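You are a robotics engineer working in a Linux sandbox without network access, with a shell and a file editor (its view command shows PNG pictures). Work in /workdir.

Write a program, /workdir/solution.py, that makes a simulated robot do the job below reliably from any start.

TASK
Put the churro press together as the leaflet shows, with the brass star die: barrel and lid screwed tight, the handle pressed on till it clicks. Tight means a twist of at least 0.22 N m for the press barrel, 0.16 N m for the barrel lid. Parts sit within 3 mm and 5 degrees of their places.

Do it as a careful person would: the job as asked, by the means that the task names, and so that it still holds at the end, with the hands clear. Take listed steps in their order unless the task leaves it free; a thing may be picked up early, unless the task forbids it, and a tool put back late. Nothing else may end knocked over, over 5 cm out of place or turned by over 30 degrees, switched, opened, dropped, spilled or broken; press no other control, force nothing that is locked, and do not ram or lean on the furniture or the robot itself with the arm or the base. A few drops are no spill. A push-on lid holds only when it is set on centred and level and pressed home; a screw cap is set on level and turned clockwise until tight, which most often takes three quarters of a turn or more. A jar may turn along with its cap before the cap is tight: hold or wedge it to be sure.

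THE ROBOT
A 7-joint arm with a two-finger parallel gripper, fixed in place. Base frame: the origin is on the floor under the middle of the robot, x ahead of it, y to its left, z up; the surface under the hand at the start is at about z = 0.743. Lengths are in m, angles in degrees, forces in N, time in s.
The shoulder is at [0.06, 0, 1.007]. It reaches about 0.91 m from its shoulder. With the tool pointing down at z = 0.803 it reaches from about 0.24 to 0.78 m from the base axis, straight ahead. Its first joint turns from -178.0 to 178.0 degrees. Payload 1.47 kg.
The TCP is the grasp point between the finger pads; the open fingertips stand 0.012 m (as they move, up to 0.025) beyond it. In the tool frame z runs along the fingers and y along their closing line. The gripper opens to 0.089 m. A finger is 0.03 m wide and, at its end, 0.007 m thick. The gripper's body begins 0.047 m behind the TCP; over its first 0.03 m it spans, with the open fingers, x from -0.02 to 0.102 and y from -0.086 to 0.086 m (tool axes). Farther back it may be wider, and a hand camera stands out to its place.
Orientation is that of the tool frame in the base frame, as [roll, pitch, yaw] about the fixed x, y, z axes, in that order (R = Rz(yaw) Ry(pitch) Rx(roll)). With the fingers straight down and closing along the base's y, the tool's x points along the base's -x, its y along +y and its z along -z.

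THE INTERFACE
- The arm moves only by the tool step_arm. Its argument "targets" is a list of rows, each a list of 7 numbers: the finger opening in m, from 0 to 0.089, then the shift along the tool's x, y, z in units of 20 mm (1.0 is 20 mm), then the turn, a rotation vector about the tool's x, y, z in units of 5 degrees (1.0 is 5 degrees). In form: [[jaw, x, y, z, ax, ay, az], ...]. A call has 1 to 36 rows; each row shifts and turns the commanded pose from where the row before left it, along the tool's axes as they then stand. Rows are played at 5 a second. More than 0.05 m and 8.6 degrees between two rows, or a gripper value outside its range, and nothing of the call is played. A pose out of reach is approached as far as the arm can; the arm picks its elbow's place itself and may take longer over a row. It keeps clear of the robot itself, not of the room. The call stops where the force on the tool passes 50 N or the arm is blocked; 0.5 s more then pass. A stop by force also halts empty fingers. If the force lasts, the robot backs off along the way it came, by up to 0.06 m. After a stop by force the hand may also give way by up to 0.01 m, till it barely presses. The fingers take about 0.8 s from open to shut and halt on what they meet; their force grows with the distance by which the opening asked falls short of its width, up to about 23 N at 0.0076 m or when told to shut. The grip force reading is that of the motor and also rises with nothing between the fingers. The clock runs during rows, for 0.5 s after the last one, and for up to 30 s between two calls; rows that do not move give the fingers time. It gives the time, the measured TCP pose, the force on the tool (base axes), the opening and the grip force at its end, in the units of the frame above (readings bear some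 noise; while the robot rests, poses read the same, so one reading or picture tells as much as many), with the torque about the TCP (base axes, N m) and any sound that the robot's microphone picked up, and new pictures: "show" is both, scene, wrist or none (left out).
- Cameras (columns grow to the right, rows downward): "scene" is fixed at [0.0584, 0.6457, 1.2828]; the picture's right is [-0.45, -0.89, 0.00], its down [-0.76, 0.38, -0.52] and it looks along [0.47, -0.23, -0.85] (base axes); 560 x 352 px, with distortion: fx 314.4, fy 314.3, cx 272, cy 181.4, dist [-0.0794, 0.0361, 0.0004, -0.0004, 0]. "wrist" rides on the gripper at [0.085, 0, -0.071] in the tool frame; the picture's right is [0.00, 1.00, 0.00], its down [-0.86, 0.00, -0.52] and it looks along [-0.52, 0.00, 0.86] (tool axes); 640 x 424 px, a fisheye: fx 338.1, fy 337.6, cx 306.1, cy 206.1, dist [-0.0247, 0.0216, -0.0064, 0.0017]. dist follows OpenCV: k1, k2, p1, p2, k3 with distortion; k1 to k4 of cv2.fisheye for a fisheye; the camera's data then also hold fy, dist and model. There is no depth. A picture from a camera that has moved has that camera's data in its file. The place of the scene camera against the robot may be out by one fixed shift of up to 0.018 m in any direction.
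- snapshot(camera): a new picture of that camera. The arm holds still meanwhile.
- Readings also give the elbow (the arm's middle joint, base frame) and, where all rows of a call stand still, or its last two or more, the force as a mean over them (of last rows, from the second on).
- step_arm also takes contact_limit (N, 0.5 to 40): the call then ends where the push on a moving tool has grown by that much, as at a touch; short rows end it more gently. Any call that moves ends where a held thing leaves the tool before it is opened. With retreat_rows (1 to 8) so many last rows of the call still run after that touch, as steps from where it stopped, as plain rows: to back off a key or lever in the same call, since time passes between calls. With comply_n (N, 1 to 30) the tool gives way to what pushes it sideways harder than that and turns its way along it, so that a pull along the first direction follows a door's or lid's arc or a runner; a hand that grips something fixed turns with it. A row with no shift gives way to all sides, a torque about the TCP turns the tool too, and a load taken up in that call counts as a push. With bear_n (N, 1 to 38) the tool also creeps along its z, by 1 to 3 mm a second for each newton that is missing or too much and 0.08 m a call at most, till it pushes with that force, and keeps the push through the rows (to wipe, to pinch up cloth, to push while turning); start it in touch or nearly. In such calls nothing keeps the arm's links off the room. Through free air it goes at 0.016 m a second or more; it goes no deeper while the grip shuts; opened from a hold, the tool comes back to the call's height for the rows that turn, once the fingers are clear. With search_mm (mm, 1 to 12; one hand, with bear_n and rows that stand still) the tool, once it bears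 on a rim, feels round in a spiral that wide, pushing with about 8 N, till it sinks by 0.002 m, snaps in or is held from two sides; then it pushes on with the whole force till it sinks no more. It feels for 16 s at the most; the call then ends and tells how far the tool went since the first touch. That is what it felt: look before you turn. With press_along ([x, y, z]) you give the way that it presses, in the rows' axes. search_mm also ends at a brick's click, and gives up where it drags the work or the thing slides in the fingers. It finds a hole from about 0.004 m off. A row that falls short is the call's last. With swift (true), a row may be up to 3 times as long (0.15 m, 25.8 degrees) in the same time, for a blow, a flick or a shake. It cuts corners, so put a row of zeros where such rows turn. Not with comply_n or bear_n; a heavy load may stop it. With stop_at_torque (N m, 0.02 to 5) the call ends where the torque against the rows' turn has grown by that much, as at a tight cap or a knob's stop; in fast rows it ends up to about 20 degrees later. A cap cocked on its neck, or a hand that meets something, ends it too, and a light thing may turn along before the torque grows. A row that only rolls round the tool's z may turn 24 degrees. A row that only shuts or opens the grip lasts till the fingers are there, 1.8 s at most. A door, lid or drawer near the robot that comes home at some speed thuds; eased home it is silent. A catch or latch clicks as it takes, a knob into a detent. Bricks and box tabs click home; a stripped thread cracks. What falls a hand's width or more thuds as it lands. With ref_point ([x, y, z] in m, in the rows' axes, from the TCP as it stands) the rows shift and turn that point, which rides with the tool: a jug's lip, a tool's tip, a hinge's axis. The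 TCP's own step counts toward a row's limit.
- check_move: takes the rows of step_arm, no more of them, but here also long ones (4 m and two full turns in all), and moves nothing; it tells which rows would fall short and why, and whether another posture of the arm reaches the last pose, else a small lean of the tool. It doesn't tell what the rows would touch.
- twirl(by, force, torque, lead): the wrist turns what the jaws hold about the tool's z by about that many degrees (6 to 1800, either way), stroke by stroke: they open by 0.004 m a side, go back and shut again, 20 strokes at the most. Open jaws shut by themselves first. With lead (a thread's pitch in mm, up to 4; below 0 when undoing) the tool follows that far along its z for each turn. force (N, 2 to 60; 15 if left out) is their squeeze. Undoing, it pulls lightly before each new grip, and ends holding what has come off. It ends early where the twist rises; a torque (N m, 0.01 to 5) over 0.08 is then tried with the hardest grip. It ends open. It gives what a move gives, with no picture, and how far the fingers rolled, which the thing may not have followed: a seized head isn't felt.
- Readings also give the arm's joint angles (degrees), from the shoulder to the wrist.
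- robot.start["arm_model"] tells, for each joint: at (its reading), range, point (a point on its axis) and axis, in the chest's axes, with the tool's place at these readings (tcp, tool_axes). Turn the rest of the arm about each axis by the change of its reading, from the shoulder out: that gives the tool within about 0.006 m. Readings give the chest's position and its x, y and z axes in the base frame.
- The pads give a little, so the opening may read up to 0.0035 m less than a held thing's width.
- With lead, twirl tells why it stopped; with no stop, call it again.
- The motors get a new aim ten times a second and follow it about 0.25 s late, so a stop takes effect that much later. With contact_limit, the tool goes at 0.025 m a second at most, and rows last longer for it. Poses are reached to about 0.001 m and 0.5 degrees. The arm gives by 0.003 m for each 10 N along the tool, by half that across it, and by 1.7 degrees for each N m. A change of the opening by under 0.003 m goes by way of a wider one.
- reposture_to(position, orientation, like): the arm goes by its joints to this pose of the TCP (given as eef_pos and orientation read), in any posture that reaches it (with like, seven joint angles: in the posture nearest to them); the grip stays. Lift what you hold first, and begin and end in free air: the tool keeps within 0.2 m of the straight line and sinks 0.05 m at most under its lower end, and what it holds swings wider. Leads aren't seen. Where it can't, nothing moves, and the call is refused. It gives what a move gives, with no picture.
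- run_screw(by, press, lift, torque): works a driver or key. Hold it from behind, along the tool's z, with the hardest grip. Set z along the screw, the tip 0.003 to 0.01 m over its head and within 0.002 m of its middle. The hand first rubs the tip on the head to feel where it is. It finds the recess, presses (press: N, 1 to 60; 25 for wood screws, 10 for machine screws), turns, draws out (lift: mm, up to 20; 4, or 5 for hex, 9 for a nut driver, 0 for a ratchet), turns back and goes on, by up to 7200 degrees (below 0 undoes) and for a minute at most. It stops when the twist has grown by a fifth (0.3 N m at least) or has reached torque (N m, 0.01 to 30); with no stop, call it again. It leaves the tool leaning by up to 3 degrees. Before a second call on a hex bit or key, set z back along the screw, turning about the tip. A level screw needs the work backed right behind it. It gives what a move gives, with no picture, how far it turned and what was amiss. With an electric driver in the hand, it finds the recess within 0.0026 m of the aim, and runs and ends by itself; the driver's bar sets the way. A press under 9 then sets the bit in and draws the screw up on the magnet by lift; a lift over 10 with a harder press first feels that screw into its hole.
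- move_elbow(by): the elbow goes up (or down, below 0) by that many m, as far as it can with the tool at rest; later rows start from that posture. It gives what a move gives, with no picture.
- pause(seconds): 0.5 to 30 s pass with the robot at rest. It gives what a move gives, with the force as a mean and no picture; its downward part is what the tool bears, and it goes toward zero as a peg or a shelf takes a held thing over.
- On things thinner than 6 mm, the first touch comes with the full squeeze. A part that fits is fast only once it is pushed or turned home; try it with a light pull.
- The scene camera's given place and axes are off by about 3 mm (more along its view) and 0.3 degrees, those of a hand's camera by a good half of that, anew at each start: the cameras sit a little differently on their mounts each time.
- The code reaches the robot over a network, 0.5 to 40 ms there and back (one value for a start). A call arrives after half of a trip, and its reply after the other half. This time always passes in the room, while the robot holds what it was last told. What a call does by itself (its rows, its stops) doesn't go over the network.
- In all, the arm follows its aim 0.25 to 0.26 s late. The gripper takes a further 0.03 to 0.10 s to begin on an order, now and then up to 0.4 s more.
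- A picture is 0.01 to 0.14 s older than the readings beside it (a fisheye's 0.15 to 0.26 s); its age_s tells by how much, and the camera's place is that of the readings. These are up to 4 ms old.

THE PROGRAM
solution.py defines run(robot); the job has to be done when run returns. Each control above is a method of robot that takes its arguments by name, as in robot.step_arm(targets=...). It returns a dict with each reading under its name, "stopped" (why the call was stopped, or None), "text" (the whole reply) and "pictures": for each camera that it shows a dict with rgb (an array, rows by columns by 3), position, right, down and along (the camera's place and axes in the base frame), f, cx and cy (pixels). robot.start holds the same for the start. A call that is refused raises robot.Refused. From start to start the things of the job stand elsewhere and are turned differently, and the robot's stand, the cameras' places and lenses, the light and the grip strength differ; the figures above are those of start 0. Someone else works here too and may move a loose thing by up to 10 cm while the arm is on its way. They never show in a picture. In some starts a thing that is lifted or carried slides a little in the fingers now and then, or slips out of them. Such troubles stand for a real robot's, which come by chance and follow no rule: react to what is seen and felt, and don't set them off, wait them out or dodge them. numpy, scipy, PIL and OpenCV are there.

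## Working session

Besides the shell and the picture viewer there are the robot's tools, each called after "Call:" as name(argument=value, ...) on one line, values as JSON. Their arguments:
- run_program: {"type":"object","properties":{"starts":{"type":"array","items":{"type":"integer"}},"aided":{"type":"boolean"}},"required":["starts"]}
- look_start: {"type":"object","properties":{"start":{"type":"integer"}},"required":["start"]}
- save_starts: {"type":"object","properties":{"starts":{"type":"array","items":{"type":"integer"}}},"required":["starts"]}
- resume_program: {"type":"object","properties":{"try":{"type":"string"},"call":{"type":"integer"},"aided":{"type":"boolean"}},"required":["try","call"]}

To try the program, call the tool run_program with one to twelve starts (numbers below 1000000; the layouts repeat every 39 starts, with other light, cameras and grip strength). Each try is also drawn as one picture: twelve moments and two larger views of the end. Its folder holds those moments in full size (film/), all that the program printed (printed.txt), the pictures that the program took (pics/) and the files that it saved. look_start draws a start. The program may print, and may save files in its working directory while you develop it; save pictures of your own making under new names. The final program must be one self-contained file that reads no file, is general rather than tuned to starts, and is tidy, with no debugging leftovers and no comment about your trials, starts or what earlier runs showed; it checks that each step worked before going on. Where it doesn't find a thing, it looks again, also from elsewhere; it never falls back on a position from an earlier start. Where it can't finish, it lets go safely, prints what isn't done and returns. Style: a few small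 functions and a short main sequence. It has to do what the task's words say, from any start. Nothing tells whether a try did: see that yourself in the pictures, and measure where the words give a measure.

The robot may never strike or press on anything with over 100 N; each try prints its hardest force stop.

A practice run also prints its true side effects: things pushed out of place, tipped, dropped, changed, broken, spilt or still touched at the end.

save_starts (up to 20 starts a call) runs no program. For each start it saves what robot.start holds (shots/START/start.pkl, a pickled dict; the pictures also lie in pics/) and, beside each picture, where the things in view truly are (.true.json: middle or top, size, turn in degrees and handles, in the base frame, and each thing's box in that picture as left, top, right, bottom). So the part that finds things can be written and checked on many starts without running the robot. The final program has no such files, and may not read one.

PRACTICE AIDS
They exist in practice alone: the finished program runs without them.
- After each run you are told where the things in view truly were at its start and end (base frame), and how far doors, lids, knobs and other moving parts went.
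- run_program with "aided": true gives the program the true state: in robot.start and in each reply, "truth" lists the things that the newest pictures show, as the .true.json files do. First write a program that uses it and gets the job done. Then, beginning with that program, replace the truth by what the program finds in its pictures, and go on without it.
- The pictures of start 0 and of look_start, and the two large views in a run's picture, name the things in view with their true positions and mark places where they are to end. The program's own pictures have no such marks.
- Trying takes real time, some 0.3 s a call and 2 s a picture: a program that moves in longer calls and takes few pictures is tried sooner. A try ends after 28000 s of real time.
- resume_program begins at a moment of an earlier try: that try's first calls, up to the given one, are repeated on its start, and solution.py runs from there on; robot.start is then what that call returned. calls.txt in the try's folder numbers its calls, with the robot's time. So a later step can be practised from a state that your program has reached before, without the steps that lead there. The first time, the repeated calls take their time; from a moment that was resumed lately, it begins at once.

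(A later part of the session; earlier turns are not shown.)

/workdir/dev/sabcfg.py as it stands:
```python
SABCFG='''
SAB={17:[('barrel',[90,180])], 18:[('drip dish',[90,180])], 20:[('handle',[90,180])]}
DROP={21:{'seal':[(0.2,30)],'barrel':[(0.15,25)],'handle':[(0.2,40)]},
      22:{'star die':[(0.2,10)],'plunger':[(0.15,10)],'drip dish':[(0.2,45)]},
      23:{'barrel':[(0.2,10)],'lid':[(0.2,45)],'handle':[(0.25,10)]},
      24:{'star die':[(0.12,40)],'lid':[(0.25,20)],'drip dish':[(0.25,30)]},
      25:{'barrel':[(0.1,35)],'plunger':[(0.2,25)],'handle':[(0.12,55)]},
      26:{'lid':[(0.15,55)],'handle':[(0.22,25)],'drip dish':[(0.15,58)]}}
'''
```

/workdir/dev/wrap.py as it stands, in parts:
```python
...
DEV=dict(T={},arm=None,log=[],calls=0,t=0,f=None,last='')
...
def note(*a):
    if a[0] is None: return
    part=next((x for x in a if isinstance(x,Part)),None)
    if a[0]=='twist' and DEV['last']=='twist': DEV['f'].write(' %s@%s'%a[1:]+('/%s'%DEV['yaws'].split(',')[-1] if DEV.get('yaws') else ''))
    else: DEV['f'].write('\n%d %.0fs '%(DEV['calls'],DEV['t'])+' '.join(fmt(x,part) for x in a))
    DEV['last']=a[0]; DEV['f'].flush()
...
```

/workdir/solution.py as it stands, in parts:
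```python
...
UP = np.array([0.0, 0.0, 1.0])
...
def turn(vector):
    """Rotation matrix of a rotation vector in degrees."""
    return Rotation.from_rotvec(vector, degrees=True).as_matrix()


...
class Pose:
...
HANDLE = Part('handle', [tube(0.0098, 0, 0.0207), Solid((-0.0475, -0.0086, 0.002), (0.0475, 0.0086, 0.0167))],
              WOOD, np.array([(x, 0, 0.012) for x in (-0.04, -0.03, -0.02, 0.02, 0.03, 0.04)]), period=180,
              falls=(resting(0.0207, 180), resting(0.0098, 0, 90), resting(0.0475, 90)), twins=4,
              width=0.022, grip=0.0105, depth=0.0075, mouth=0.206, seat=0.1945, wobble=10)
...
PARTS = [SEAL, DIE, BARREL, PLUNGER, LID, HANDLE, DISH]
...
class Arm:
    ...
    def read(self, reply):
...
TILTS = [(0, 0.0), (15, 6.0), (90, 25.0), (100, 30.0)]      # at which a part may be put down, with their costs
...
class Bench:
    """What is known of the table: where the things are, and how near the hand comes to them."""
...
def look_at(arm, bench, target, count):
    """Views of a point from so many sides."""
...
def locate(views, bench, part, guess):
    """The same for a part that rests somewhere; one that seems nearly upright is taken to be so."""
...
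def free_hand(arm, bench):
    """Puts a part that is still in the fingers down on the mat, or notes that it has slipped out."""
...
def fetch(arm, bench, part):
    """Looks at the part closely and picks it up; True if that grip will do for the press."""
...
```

View /workdir/tmp/a.png

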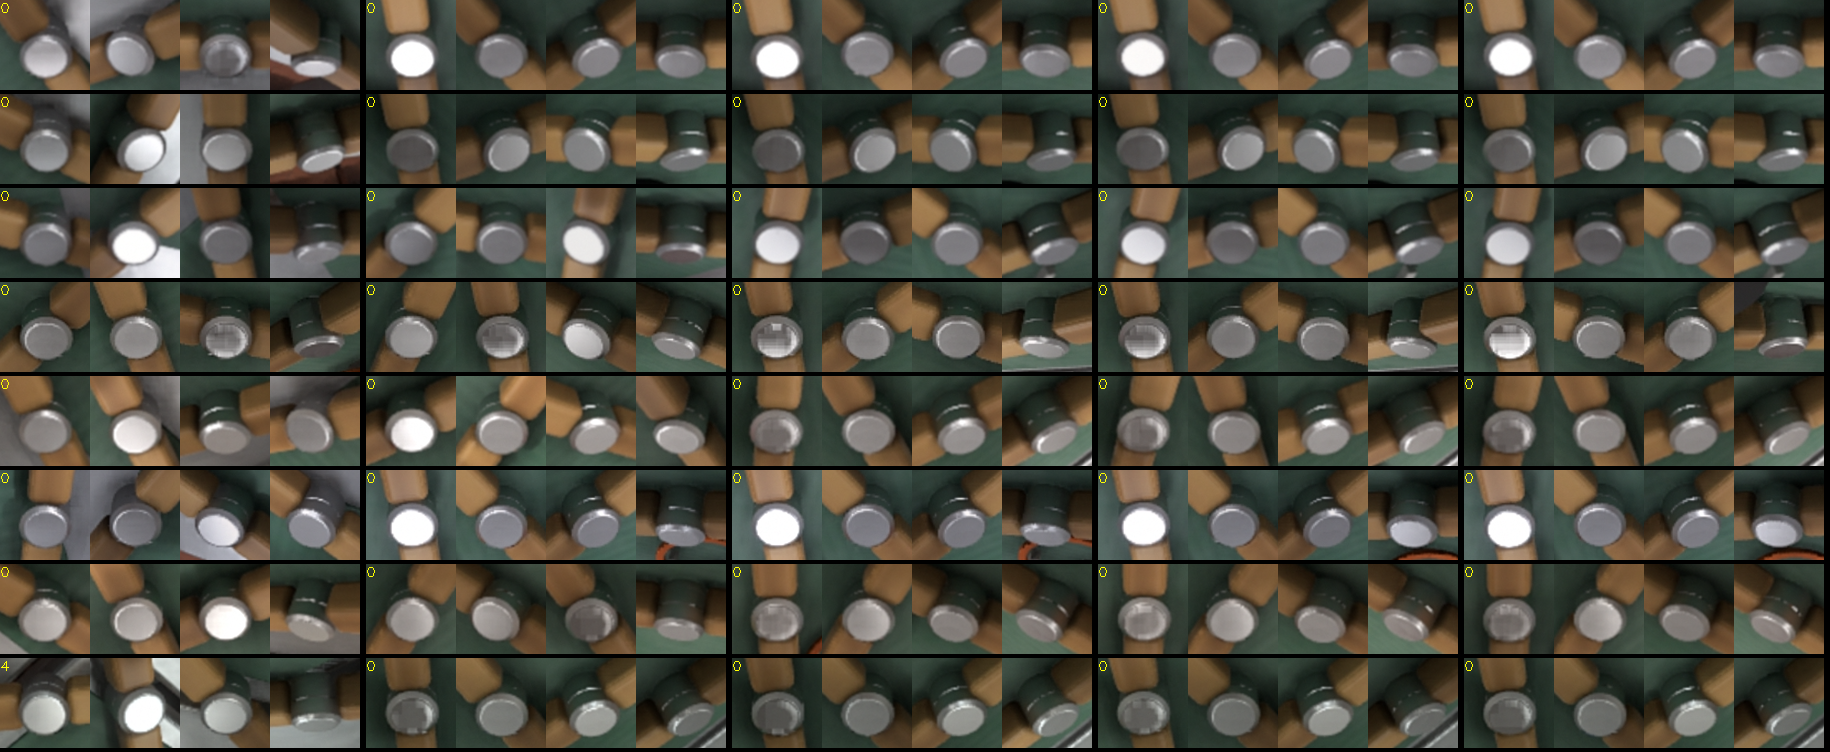

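```bash
cd /workdir && cat > dev/roll.py <<'E'

# ================= dev: roll the handle over and take views of it
def lay(arm,bench,part,tilt):
    keep=list(TILTS); placings=Bench.placings; TILTS[:]=[(tilt,0.0)]
    Bench.placings=lambda s,p,g,w:(None,np.array([1e3]))
    try: fetch(arm,bench,part); free_hand(arm,bench)
    finally: TILTS[:]=keep; Bench.placings=placings
def about_bar(a):
    R=turn([a,0,0]); m=0.0098*UP; return Pose(m-R@m,R)
def data(arm,bench,roll):
    p=bench.loose[HANDLE]; views=look_at(arm,bench,p.p+0.01*p.axis,4); bench.loose[HANDLE],q=locate(views,bench,HANDLE,p)
    t=bench.loose[HANDLE]@about_bar(-roll); note('DATA',roll,HANDLE,t); DEV.setdefault('data',[]).append((DEV['calls'],t.p,t.R)); pickle.dump(DEV['data'],open('data.pkl','wb'))
def roll_handle(arm,bench,roll,record=True):
    lay(arm,bench,HANDLE,90)
    if record: data(arm,bench,roll)
    bench.loose[HANDLE]=bench.loose[HANDLE]@about_bar(90)
    lay(arm,bench,HANDLE,0)
    if record: data(arm,bench,roll+90)
E
cat > dev/rolldata.py <<'E'
def draw_nearer(arm,bench):
    try:
        for k in range(3): roll_handle(arm,bench,90*k)
    except Trouble as e: note('TROUBLE',e); free_hand(arm,bench)
    bench.fitted=list(PARTS)
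E
cat src/*.py dev/wrap.py dev/roll.py dev/rolldata.py > solution.py; python -c "import ast;ast.parse(open('/workdir/solution.py').read())"
```

```text
(no output)
```

Call:
run_program(starts=[0,1,7,10,19,28,33], aided=true)

```text
start 0: the program ran to its end; ended at 572 s after 382 calls; force stops 0; side effects: none; picture: runs/028_start0/film.png
truly, at the start (base frame, m): churro press stand middle [0.359, 0.443, 0.776], turned -46.0 degrees; barrel seal middle [0.318, 0.302, 0.75], turned -54.0 degrees; star die middle [0.053, 0.429, 0.758], turned 117.0 degrees; press plunger middle [0.171, 0.699, 0.806], turned -155.0 degrees; drip dish middle [0.158, 0.329, 0.751], turned -65.0 degrees; press barrel middle [0.209, 0.405, 0.798], turned -139.0 degrees; barrel lid middle [0.448, 0.316, 0.754], turned 5.0 degrees; wooden handle middle [0.305, 0.194, 0.753], turned 121.0 degrees; round die middle [0.162, 0.459, 0.763], turned -45.0 degrees; scourer pack middle [-0.011, 0.59, 0.757], turned 48.0 degrees; descaler tub middle [0.068, 0.673, 0.76], turned -39.0 degrees; churro press leaflet middle [0.489, 0.707, 0.873], turned -44.0 degrees
truly, at the end (base frame, m): churro press stand middle [0.359, 0.443, 0.776], turned -46.0 degrees; barrel seal middle [0.318, 0.302, 0.75], turned -54.0 degrees; star die middle [0.053, 0.429, 0.758], turned 117.0 degrees; press plunger middle [0.171, 0.699, 0.806], turned -155.0 degrees; drip dish middle [0.158, 0.329, 0.751], turned -65.0 degrees; press barrel middle [0.209, 0.405, 0.798], turned -139.0 degrees; barrel lid middle [0.448, 0.316, 0.754], turned 5.0 degrees; wooden handle middle [0.198, 0.598, 0.791], turned 180.0 degrees; round die middle [0.162, 0.459, 0.763], turned -45.0 degrees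; descaler tub middle [0.068, 0.673, 0.76], turned -39.0 degrees; scourer pack middle [-0.011, 0.59, 0.757], turned 48.0 degrees; rinse aid bottle middle [0.081, 0.802, 0.773], turned -41.0 degrees; churro press leaflet middle [0.489, 0.707, 0.873], turned -44.0 degrees; test strip pack middle [0.006, 0.735, 0.752], turned 46.0 degrees; tablet pack middle [-0.078, 0.65, 0.758], turned 43.0 degrees
truly, parts that move: brown carton back top flap turns from 90 (shut) to 0 (open) degrees: 0 at the start, 0 to 0 on the way, 0 at the end; brown carton right top flap turns from 90 (shut) to 0 (open) degrees: -0 at the start, -0 to -0 on the way, -0 at the end; brown carton right wall turns from 90 (shut) to 0 (open) degrees: 2 at the start, 2 to 2 on the way, 2 at the end
The churro press is put together.

start 1: the program ran to its end; ended at 393 s after 259 calls; force stops 0; side effects: none; picture: runs/028_start1/film.png
truly, at the start (base frame, m): churro press stand middle [0.389, 0.378, 0.776], turned 148.0 degrees; barrel seal middle [0.484, 0.259, 0.753], turned -45.0 degrees; star die middle [0.303, 0.598, 0.759], turned 177.0 degrees; press plunger middle [0.5, 0.585, 0.809], turned -20.0 degrees; drip dish middle [0.537, 0.198, 0.751], turned -50.0 degrees; press barrel middle [0.329, 0.696, 0.797], turned 116.0 degrees; barrel lid middle [0.554, 0.44, 0.754], turned -99.0 degrees; wooden handle middle [0.439, 0.197, 0.753], turned 151.0 degrees; round die middle [0.303, 0.459, 0.763], turned -45.0 degrees; scourer pack middle [0.13, 0.59, 0.757], turned 48.0 degrees; descaler tub middle [0.209, 0.673, 0.76], turned -39.0 degrees; tablet pack middle [0.063, 0.65, 0.758], turned 43.0 degrees; test strip pack middle [0.148, 0.735, 0.752],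 turned 46.0 degrees
truly, at the end (base frame, m): churro press stand middle [0.389, 0.378, 0.776], turned 148.0 degrees; barrel seal middle [0.484, 0.259, 0.753], turned -45.0 degrees; star die middle [0.303, 0.598, 0.759], turned 177.0 degrees; press plunger middle [0.5, 0.585, 0.809], turned -20.0 degrees; drip dish middle [0.537, 0.198, 0.751], turned -50.0 degrees; press barrel middle [0.329, 0.696, 0.797], turned 116.0 degrees; barrel lid middle [0.554, 0.44, 0.754], turned -99.0 degrees; wooden handle middle [0.576, 0.333, 0.791], turned -90.0 degrees; round die middle [0.303, 0.459, 0.763], turned -45.0 degrees
The churro press is put together.

start 7: the program ran to its end; ended at 174 s after 114 calls; force stops 0; side effects: none; picture: runs/028_start7/film.png
truly, at the start (base frame, m): churro press stand middle [0.521, -0.228, 0.776], turned 120.0 degrees; barrel seal middle [0.297, -0.231, 0.753], turned -132.0 degrees; star die middle [0.482, 0.053, 0.759], turned -8.0 degrees; press plunger middle [0.611, -0.027, 0.809], turned 30.0 degrees; drip dish middle [0.371, -0.336, 0.751], turned 49.0 degrees; press barrel middle [0.418, -0.019, 0.798], turned -21.0 degrees; barrel lid middle [0.424, -0.461, 0.754], turned -65.0 degrees; wooden handle middle [0.292, -0.415, 0.753], turned 98.0 degrees; round die middle [0.494, -0.056, 0.763], turned -135.0 degrees; churro press leaflet middle [0.75, -0.358, 0.873], turned -134.0 degrees; descaler tub middle [0.709, 0.038, 0.76], turned -129.0 degrees; scourer pack middle [0.625, 0.117, 0.757], turned -42.0 degrees
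truly, at the end (base frame, m): churro press stand middle [0.521, -0.228, 0.776], turned 120.0 degrees; barrel seal middle [0.297, -0.231, 0.753], turned -132.0 degrees; star die middle [0.482, 0.053, 0.759], turned -8.0 degrees; press plunger middle [0.611, -0.027, 0.809], turned 30.0 degrees; drip dish middle [0.371, -0.336, 0.751], turned 49.0 degrees; press barrel middle [0.418, -0.019, 0.798], turned -21.0 degrees; barrel lid middle [0.424, -0.461, 0.754], turned -65.0 degrees; wooden handle middle [0.291, -0.315, 0.791], turned 30.0 degrees; round die middle [0.494, -0.056, 0.763], turned -135.0 degrees
The churro press is put together.

start 10: the program ran to its end; ended at 422 s after 296 calls; force stops 0; side effects: none; picture: runs/028_start10/film.png
truly, at the start (base frame, m): churro press stand middle [0.318, 0.538, 0.776], turned -39.0 degrees; barrel seal middle [0.356, 0.347, 0.745], turned -60.0 degrees; star die middle [0.11, 0.765, 0.756], turned 161.0 degrees; press plunger middle [0.152, 0.618, 0.809], turned 173.0 degrees; drip dish middle [0.246, 0.224, 0.75], turned -48.0 degrees; press barrel middle [0.447, 0.438, 0.798], turned -152.0 degrees; barrel lid middle [0.172, 0.476, 0.754], turned 148.0 degrees; wooden handle middle [0.114, 0.394, 0.753], turned 12.0 degrees; round die middle [0.091, 0.53, 0.763], turned -45.0 degrees; scourer pack middle [-0.082, 0.66, 0.757], turned 48.0 degrees; descaler tub middle [-0.003, 0.744, 0.76], turned -39.0 degrees
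truly, at the end (base frame, m): churro press stand middle [0.318, 0.538, 0.776], turned -39.0 degrees; barrel seal middle [0.356, 0.347, 0.745], turned -60.0 degrees; star die middle [0.11, 0.765, 0.756], turned 161.0 degrees; press plunger middle [0.152, 0.618, 0.809], turned 173.0 degrees; drip dish middle [0.246, 0.224, 0.75], turned -48.0 degrees; press barrel middle [0.447, 0.438, 0.798], turned -152.0 degrees; barrel lid middle [0.172, 0.476, 0.754], turned 148.0 degrees; wooden handle middle [0.19, 0.398, 0.753], turned 1.0 degrees; round die middle [0.091, 0.53, 0.763], turned -45.0 degrees; scourer pack middle [-0.082, 0.66, 0.757], turned 48.0 degrees; churro press leaflet middle [0.444, 0.722, 0.873], turned -45.0 degrees; descaler tub middle [-0.003, 0.744, 0.76], turned -39.0 degrees
The churro press is put together.

start 19: the program ran to its end; ended at 228 s after 164 calls; force stops 0; side effects: none; picture: runs/028_start19/film.png
truly, at the start (base frame, m): churro press stand middle [0.517, 0.183, 0.776], turned -106.0 degrees; barrel seal middle [0.378, 0.031, 0.75], turned -95.0 degrees; star die middle [0.554, 0.337, 0.759], turned 12.0 degrees; press plunger middle [0.306, 0.226, 0.809], turned 7.0 degrees; drip dish middle [0.548, 0.033, 0.751], turned 67.0 degrees; press barrel middle [0.332, 0.143, 0.798], turned 166.0 degrees; barrel lid middle [0.572, -0.095, 0.754], turned -46.0 degrees; wooden handle middle [0.468, -0.031, 0.753], turned -102.0 degrees; round die middle [0.389, 0.26, 0.763], turned -90.0 degrees; descaler tub middle [0.474, 0.478, 0.76], turned -84.0 degrees; scourer pack middle [0.359, 0.475, 0.757], turned 3.0 degrees; test strip pack middle [0.474, 0.565, 0.752], turned 1.0 degrees; tablet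 pack middle [0.354, 0.565, 0.758], turned -2.0 degrees; rinse aid bottle middle [0.574, 0.56, 0.773], turned -86.0 degrees; churro press leaflet middle [0.779, 0.119, 0.873], turned -96.0 degrees
truly, at the end (base frame, m): churro press stand middle [0.517, 0.183, 0.776], turned -106.0 degrees; barrel seal middle [0.378, 0.031, 0.75], turned -95.0 degrees; press plunger middle [0.306, 0.226, 0.809], turned 7.0 degrees; drip dish middle [0.548, 0.033, 0.751], turned 67.0 degrees; press barrel middle [0.332, 0.143, 0.798], turned 166.0 degrees; barrel lid middle [0.572, -0.095, 0.754], turned -46.0 degrees; wooden handle middle [0.506, -0.045, 0.754], turned -90.0 degrees; churro press leaflet middle [0.779, 0.119, 0.873], turned -96.0 degrees; round die middle [0.389, 0.26, 0.763], turned -90.0 degrees; short divider middle [0.569, -0.361, 0.77], turned 0.0 degrees; short divider middle [0.569, -0.397, 0.77], turned 0.0 degrees; short divider middle [0.569, -0.433, 0.77], turned 0.0 degrees
The churro press is put together.

start 28: the program ran to its end; ended at 204 s after 128 calls; force stops 0; side effects: none; picture: runs/028_start28/film.png
truly, at the start (base frame, m): churro press stand middle [0.348, 0.392, 0.776], turned -56.0 degrees; barrel seal middle [0.374, 0.233, 0.753], turned -45.0 degrees; star die middle [0.231, 0.625, 0.759], turned 79.0 degrees; press plunger middle [0.272, 0.501, 0.809], turned -73.0 degrees; drip dish middle [0.452, 0.197, 0.751], turned -131.0 degrees; press barrel middle [0.229, 0.293, 0.798], turned -111.0 degrees; barrel lid middle [0.583, 0.318, 0.754], turned 10.0 degrees; wooden handle middle [0.503, 0.467, 0.753], turned -66.0 degrees; round die middle [0.197, 0.424, 0.763], turned -45.0 degrees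; churro press leaflet middle [0.583, 0.597, 0.873], turned -45.0 degrees
truly, at the end (base frame, m): churro press stand middle [0.348, 0.392, 0.776], turned -56.0 degrees; barrel seal middle [0.374, 0.233, 0.753], turned -45.0 degrees; star die middle [0.231, 0.625, 0.759], turned 79.0 degrees; press plunger middle [0.272, 0.501, 0.809], turned -73.0 degrees; drip dish middle [0.452, 0.197, 0.751], turned -131.0 degrees; press barrel middle [0.229, 0.293, 0.798], turned -111.0 degrees; barrel lid middle [0.583, 0.318, 0.754], turned 10.0 degrees; wooden handle middle [0.509, 0.272, 0.791], turned -27.0 degrees; round die middle [0.197, 0.424, 0.763], turned -45.0 degrees
The churro press is put together.

start 33: the program ran to its end; ended at 378 s after 255 calls; force stops 0; side effects: none; picture: runs/028_start33/film.png
truly, at the start (base frame, m): churro press stand middle [0.364, 0.57, 0.776], turned -46.0 degrees; barrel seal middle [0.344, 0.405, 0.75], turned -43.0 degrees; star die middle [0.253, 0.664, 0.759], turned 150.0 degrees; press plunger middle [0.107, 0.571, 0.809], turned -22.0 degrees; drip dish middle [0.536, 0.403, 0.751], turned 119.0 degrees; press barrel middle [0.287, 0.739, 0.798], turned -56.0 degrees; barrel lid middle [0.416, 0.445, 0.754], turned -143.0 degrees; wooden handle middle [0.171, 0.468, 0.753], turned 114.0 degrees
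truly, at the end (base frame, m): churro press stand middle [0.364, 0.57, 0.776], turned -46.0 degrees; barrel seal middle [0.344, 0.405, 0.75], turned -43.0 degrees; star die middle [0.253, 0.664, 0.759], turned 150.0 degrees; press plunger middle [0.107, 0.571, 0.809], turned -22.0 degrees; drip dish middle [0.536, 0.403, 0.751], turned 119.0 degrees; press barrel middle [0.287, 0.739, 0.798], turned -56.0 degrees; barrel lid middle [0.416, 0.445, 0.754], turned -143.0 degrees; wooden handle middle [0.201, 0.418, 0.753], turned 68.0 degrees; round die middle [0.197, 0.565, 0.763], turned -45.0 degrees
The churro press is put together.
```

```bash
cd /workdir && ls && wc -l src/* && cat build.sh && ls runs | tail -30
```

```text
build.sh
dev
pics
runs
shots
solution.py
src
start0
tmp
  152 src/a1_head.py
   95 src/a2_shapes.py
  106 src/a3_parts.py
  117 src/b_arm.py
  169 src/c_view.py
  146 src/d_survey.py
  328 src/e_plan.py
  471 src/f_act.py
 1584 total
#!/bin/bash
cd /workdir
if [ "$1" = final ]; then cat src/*.py | grep -v '^ *note(' > solution.py; elif [ "$1" = sab ]; then cat src/*.py dev/wrap.py dev/sabcfg.py dev/sab.py > solution.py; else cat src/*.py dev/wrap.py > solution.py; fi
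python -c "import ast;ast.parse(open('/workdir/solution.py').read())" && wc -l solution.py
025_start24
025_start25
025_start26
026_start19
026_start27
026_start28
026_start29
026_start31
026_start32
026_start33
026_start34
026_start35
026_start36
026_start37
026_start38
027_start0
027_start1
027_start10
027_start19
027_start28
027_start33
027_start5
027_start7
028_start0
028_start1
028_start10
028_start19
028_start28
028_start33
028_start7
```

```bash
cd /workdir && cat src/a1_head* src/a2_shapes* src/a3_parts*
```

```text
"""Puts the churro press together: seal, star die, barrel, plunger, lid, handle and drip dish."""
from contextlib import suppress
from copy import copy
from dataclasses import dataclass, replace
from functools import partial
from itertools import combinations, product

import cv2
import numpy as np
from scipy import ndimage
from scipy.spatial.transform import Rotation

UP = np.array([0.0, 0.0, 1.0])
SHOULDER = np.array([0.06, 0.0, 1.007])
TABLE = 0.743
OPEN = 0.089
ATTEMPTS = 24


class Trouble(Exception):
    """A step did not go as planned."""


# ---------------------------------------------------------------- geometry

def unit(v):
    return v / (np.linalg.norm(v, axis=-1, keepdims=True) + 1e-12)


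def level(angle):
    """Horizontal unit vector(s) at an angle (degrees) from the base's x."""
    a = np.radians(angle)
    return np.stack([np.cos(a), np.sin(a), np.zeros_like(a)], -1)


def heading(v):
    return np.degrees(np.arctan2(v[..., 1], v[..., 0]))


def wrap(angle):
    return (angle + 180) % 360 - 180


def angle_between(a, b):
    return np.degrees(np.arccos(np.clip(np.sum(a * b, -1), -1, 1)))


def turn(vector):
    """Rotation matrix of a rotation vector in degrees."""
    return Rotation.from_rotvec(vector, degrees=True).as_matrix()


def turn_between(a, b):
    """The angle between two sets of axes."""
    return np.degrees(np.arccos(np.clip((np.sum(a * b, (-2, -1)) - 1) / 2, -1, 1)))


def swing(a, b):
    """The shortest rotation that takes direction a to direction b."""
    return turn(unit(np.cross(a, b)) * angle_between(a, b)[..., None])


def hand_axes(yaw, along=-UP):
    """Tool axes with the camera side toward yaw, then leant so that the fingers point along."""
    return swing(-UP, along) @ turn(np.multiply.outer(yaw, UP)) @ np.diag([1.0, -1.0, -1.0])


def hand_yaw(R):
    return heading((swing(R[:, 2], -UP) @ R)[:, 0])


def fingertip(width):
    """How far the fingertips stand beyond the TCP at an opening."""
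    return np.sqrt(0.055 ** 2 - (0.035465 - (OPEN - width) / 2) ** 2) - 0.030039


@dataclass
class Pose:
    p: np.ndarray
    R: np.ndarray

    @property
    def axis(self):
        return self.R[..., 2]

    def __matmul__(self, other):
        return Pose(self.p + (self.R @ other.p[..., None])[..., 0], self.R @ other.R)

    def __getitem__(self, index):
        return Pose(self.p[index], self.R[index])

    def inverse(self):
        back = np.swapaxes(self.R, -1, -2)
        return Pose(-(back @ self.p[..., None])[..., 0], back)

    def shifted(self, by):
        return Pose(self.p + by, self.R)

    def carry(self, points):
        """Points of this frame in the base frame."""
        return points @ np.swapaxes(self.R, -1, -2) + self.p[..., None, :]

    def local(self, points):
        return (points - self.p) @ self.R


def stack(poses):
    return Pose(np.array([pose.p for pose in poses]), np.array([pose.R for pose in poses]))


def backed(hand, by):
    return hand.shifted(-by * hand.axis)


def posture(hand):
    """With the elbow up: the wrist centre, the forearm's direction and the last joint's angle."""
    z = hand.axis
    forearm = unit(unit((hand.p - SHOULDER) * [1, 1, 0]) - 0.6 * UP)
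    for _ in range(3):
        offset = unit(forearm - z * np.sum(forearm * z, -1, keepdims=True))
        wrist = hand.p - 0.247 * z - 0.076 * offset
        span = np.linalg.norm(wrist - SHOULDER, axis=-1)
        bend = np.arccos(np.clip((span ** 2 + 0.351 ** 2 - 0.298 ** 2) / (2 * span * 0.351), -1, 1))
        slope = np.arcsin((wrist[..., 2] - SHOULDER[2]) / span) - bend - 0.22
        forearm = level(heading(wrist - SHOULDER)) * np.cos(slope)[..., None] + UP * np.sin(slope)[..., None]
    x = hand.R[..., 0]
    roll = np.degrees(np.arctan2(np.sum(np.cross(offset, x) * z, -1), np.sum(offset * x, -1)))
    return wrist, forearm, roll


def cramp(hand):
    """By how many degrees the wrist comes too near to being straight, or is bent backward."""
    forearm, side = posture(hand)[1], unit(np.cross(UP, hand.p - SHOULDER))
    inward, aside = (90 - angle_between(hand.axis, way) for way in (np.cross(side, forearm), side))
    return (24 - np.hypot(inward.clip(0), aside)).clip(0) + (-inward).clip(0)


def stretch(hand):
    """How far the arm would have to stretch past its comfortable range; below 0: fold past it."""
    arm = posture(hand)[0] - SHOULDER
    return (np.linalg.norm(arm, axis=-1) - 0.63).clip(0) - (0.14 - np.hypot(arm[..., 0], arm[..., 1])).clip(0)


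def reachable(hand):
    return (np.abs(stretch(hand)) < 0.01) & (np.abs(posture(hand)[2]) < 150)


def within_reach(hand):
    """The pose, drawn toward a comfortable distance from the robot."""
    for _ in range(4):
        hand = hand.shifted(-stretch(hand) * level(heading(hand.p - SHOULDER)))
    return hand


# ---------------------------------------------------------------- shapes

class Solid:
    """A box; with a bore given, a tube about z; with a floor's thickness too, a cup."""

    def __init__(self, low, high, bore=None, floor=0.0):
        self.centre, self.half = np.add(high, low) / 2, np.subtract(high, low) / 2
        self.bore, self.floor = bore, floor

    def raised(self, by):
        return Solid(self.centre - self.half + by * UP, self.centre + self.half + by * UP, self.bore, self.floor)

    def distance(self, points):
        q = np.abs(points - self.centre)
        if self.bore is None:
            q = q - self.half
        else:
            rho = np.hypot(q[..., 0], q[..., 1])
            hollow = self.bore - rho if self.bore else -1
            if self.floor:
                hollow = np.minimum(hollow, points[..., 2] - self.centre[2] + self.half[2] - self.floor)
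            q = np.stack([np.maximum(rho - self.half[0], hollow), q[..., 2] - self.half[2]], -1)
        return np.linalg.norm(np.maximum(q, 0), axis=-1) + np.minimum(q.max(-1), 0)

    def edges(self, eye, gap):
        """Points, about gap apart, and tangents of the rims and outlines seen from eye.
        A box's edge between two faces that both show is left out, for it is rounded."""
        def line(a, b):
            count = int(np.linalg.norm(b - a) / gap) + 1
            return a + np.outer((np.arange(count) + 0.5) / count, b - a), np.tile(unit(b - a), (count, 1))

        def rim(radius, z):
            angles = np.linspace(0, 360, int(6.3 * radius / gap) + 6, endpoint=False)
            return radius * level(angles) + z * UP, level(angles + 90)

        (radius, _, z), toward = self.half, eye - self.centre
        if self.bore is None:
            corners = np.array(list(product((-1, 1), repeat=3)))
            found = [line(a * self.half, b * self.half) for a, b in combinations(corners, 2)
                     if (a != b).sum() == 1 and ((a + b) / 2 * toward > self.half).sum() < 2]
        else:
            spread = np.degrees(np.arccos(min(1.0, radius / (np.hypot(*toward[:2]) + 1e-9))))
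            sides = radius * level(heading(toward) + np.array([-spread, spread]))
            found = [rim(r, h) for r, low in ((radius, -z), (self.bore, self.floor - z)) if r for h in (low, z)]
            found += [line(side - z * UP, side + z * UP) for side in sides if spread]
        return np.vstack([f[0] for f in found]) + self.centre, np.vstack([f[1] for f in found])


def tube(radius, low, high, bore=0.0, floor=0.0, x=0.0):
    return Solid((x - radius, -radius, low), (x + radius, radius, high), bore, floor)


def distance(solids, points):
    return np.min([solid.distance(points) for solid in solids], 0)


def outline(solids, eye, gap, hidden=lambda points: 1.0):
    """The edges of a body that neither it nor others (hidden: distance to them) cover."""
    points, tangents = (np.vstack(v) for v in zip(*(solid.edges(eye, gap) for solid in solids)))
    rays = points[:, None] + unit(eye - points)[:, None] * np.geomspace(0.0004, 0.16, 60)[:, None]
    seen = distance(solids, rays).min(1) > -0.0001
    seen &= np.broadcast_to(hidden(rays[:, 15:]), rays[:, 15:, 0].shape).min(1) > 0
    return points[seen], tangents[seen]


def nearest(things, points):
    """Distance of points from the nearest of the things, each a part with its pose."""
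    gaps = np.ones(points.shape[:-1])
    for part, pose in things:
        local = pose.local(points)
        near = (np.abs(local[..., :2]).max(-1) < 0.14) & (local[..., 2] < part.height + 0.04)
        gaps[near] = np.minimum(gaps[near], distance(part.solids, local[near]))
    return gaps


def fingers(width, slack=0.0):
    """The fingers and their links in the tool frame, tips first; slack: how much wider each may open."""
    y, z, out = width / 2, fingertip(width), width / 2 + slack
    boxes = [(0.015, y, out + 0.007, z - 0.02, z), (0.015, y, out + 0.013, z - 0.045, z - 0.018),
             (0.016, y, out + 0.026, z - 0.07, z - 0.045), (0.018, y / 2, out * 0.6 + 0.058, -0.08, z - 0.068)]
    return [Solid((-x, min(side * a, side * b), low), (x, max(side * a, side * b), high))
            for x, a, b, low, high in boxes for side in (-1, 1)]


HAND_BODY = [Solid((-0.026, -0.05, -0.09), (0.026, 0.05, -0.05)),
             Solid((-0.038, -0.05, -0.15), (0.038, 0.05, -0.09)),
             Solid((-0.054, -0.018, -0.12), (-0.038, 0.018, -0.075)),
             Solid((0.07, -0.022, -0.105), (0.106, 0.022, -0.056)),
             tube(0.046, -0.2, -0.15), tube(0.046, -0.28, -0.24)]


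def wire(solids, gap):
    return np.vstack([solid.edges(solid.centre, gap)[0] for solid in solids])


# ---------------------------------------------------------------- the parts

# Colours as ranges of log(red / green), log(green / blue) and brightness, with the mat as reference.
MAT_RGB = np.array([75.0, 98.0, 83.5])
GREEN = (-0.36, -0.12), (0.07, 0.24), (15, 170)
GREY = (-0.10, 0.10), (-0.09, 0.10), (25, 400)
STEEL = *GREY[:2], (78, 400)
BLACK = *GREY[:2], (15, 100)
WHITE = (-0.06, 0.11), (-0.02, 0.14), (85, 400)
WOOD = (0.13, 0.38), (0.22, 0.54), (45, 220)
RED = (0.15, 1.4), (-0.1, 0.2), (25, 220)
ORANGE = (0.36, 1.1), (0.26, 1.1), (40, 220)
BRASS = (0.0, 0.8), (0.5, 2.0), (25, 300)


def ring(radius, z, count=12):
    return radius * level(np.arange(count) * 360 / count) + z * UP


def resting(height=0.0, tilt=0.0, roll=0.0):
    """A way to lie on the mat: the height of the origin, and the turns from upright about y and x."""
    return Pose(height * UP, turn([0, tilt, 0]) @ turn([roll, 0, 0]))


@dataclass(eq=False)
class Part:
    """A part in its own frame: origin in the middle of its underside, z up its axis."""
    name: str
    solids: list
    colour: tuple
    spots: np.ndarray               # where that colour shows from above
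    rests: tuple = (resting(),)     # ways in which it is laid out
    falls: tuple = ()               # further ways to lie after a fall
    twins: int = 1                  # ways to lie, rolled about x, that look alike from afar
    period: float = 0               # turn about z that brings it back onto itself; 0 if round
    width: float = 0.0              # between the fingers
    grip: float = 0.0               # height on the axis where the fingers hold it
    depth: float = 0.0              # how far the fingertips go past that height
    regrip: tuple = ()              # another width and height, for standing it up again
    mouth: float = 0.0              # height of the origin over the mat where it first meets the press
    seat: float = 0.0               # that height in the finished press
    give: float = 0.002             # how far over its seat it may be let go
    least: float = 0.2              # a fit to the pictures below this is some other thing
    wobble: float = 2.5             # a tilt that pictures do not tell from upright
    torque: float = 0.0             # for a thread: the twist that it is tightened to

    @property
    def height(self):
        return max(solid.centre[2] + solid.half[2] for solid in self.solids)

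    @property
    def yaws(self):
        """Turns about z after which it looks the same."""
        return np.arange(0.0, 360, self.period or 10)

    @property
    def landing(self):
        """Height of the origin once it is put on, before any screwing."""
        return self.seat + (THREAD_LENGTH if self.torque else 0.0)


THREAD_LENGTH, THREAD_PITCH = 0.006, 0.003

# The stand's frame: origin on the mat under the neck, x along the bridge, -y toward the front.
PLATE_TOP = 0.0103
PLATE = Solid((-0.068, -0.095, 0.004), (0.068, 0.045, PLATE_TOP))
NECK = Part('neck', [tube(0.024, 0.054, 0.066, bore=0.0147), tube(0.0147, 0.054, 0.0643, bore=0.0137)],
            RED, ring(0.04, PLATE_TOP), width=0.048, grip=0.06, depth=0.005)
STAND = Part('stand', NECK.solids + [
    PLATE, Solid((-0.064, -0.0116, 0.048), (0.064, 0.0116, 0.0535)), tube(0.034, 0.049, 0.0537, bore=0.0137),
    *(tube(0.0068, PLATE_TOP, 0.048, x=x) for x in (-0.055, 0.055)),
    *(tube(0.0039, 0.0535, 0.0545, x=x) for x in (-0.055, 0.055))],
    RED, ring(0.06, PLATE_TOP, 24) - [0, 0.025, 0], period=360)

SEAL = Part('seal', [tube(0.0295, 0.0008, 0.0039, bore=0.0248)], ORANGE, ring(0.0272, 0.003),
            rests=(resting(), resting(0.004), resting(0.008)),
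            width=0.059, grip=0.002, depth=0.003, mouth=0.066, seat=0.054, give=0.006)
DIE = Part('star die', [tube(0.0125, 0.001, 0.024), tube(0.0228, 0.0245, 0.031)], BRASS,
           np.vstack([ring(0.016, 0.029, 8), ring(0.005, 0.012, 4)]),
           rests=(resting(), resting(0.009, 66)), falls=(resting(0.031, 180),), regrip=(0.025, 0.013),
           width=0.046, grip=0.028, depth=0.006, mouth=0.066, seat=0.042, give=0.012)
BARREL = Part('barrel', [tube(0.028, 0.0005, 0.1096, bore=0.0245)], GREY, ring(0.0262, 0.1096),
              falls=(resting(0.028, 90),), regrip=(0.056, 0.075),
              width=0.056, grip=0.097, depth=0.015, mouth=0.074, seat=0.058, torque=0.33)
PLUNGER = Part('plunger', [tube(0.024, 0.002, 0.015), tube(0.0049, 0.015, 0.1305)], WHITE, ring(0.016, 0.012),
               falls=(resting(0.026, 99.4),), regrip=(0.010, 0.06),
               width=0.010, grip=0.122, depth=0.012, mouth=0.168, seat=0.074, give=0.008)
LID = Part('lid', [tube(0.024, 0.001, 0.01, bore=0.009), tube(0.0287, 0.01, 0.0232, bore=0.0051)], BLACK,
           ring(0.018, 0.019), falls=(resting(0.0232, 180), resting(0.0287, 90)), twins=2, regrip=(0.058, 0.014),
           width=0.058, grip=0.0165, depth=0.0065, mouth=0.206, seat=0.1605, torque=0.27)
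HANDLE = Part('handle', [tube(0.0098, 0, 0.0207), Solid((-0.0475, -0.0086, 0.002), (0.0475, 0.0086, 0.0167))],
              WOOD, np.array([(x, 0, 0.012) for x in (-0.04, -0.03, -0.02, 0.02, 0.03, 0.04)]), period=180,
              falls=(resting(0.0207, 180), resting(0.0098, 0, 90), resting(0.0475, 90)), twins=4,
              width=0.022, grip=0.0105, depth=0.0075, mouth=0.206, seat=0.1945, wobble=10)
DISH = Part('drip dish', [tube(0.029, 0, 0.017, bore=0.026, floor=0.0035)], STEEL,
            np.vstack([ring(0.0275, 0.017), ring(0.01, 0.004)]),
            falls=(resting(0.017, 180), resting(0.029, 90)), twins=2,
            width=0.058, grip=0.0095, depth=0.0055, mouth=0.012, seat=0.012, give=0.003, least=0.33)
PARTS = [SEAL, DIE, BARREL, PLUNGER, LID, HANDLE, DISH]


def with_parts(base, parts):
    """The stand and the parts in their places on it, as one body."""
    return replace(base, solids=base.solids + [solid.raised(part.seat) for part in parts for solid in part.solids])
```

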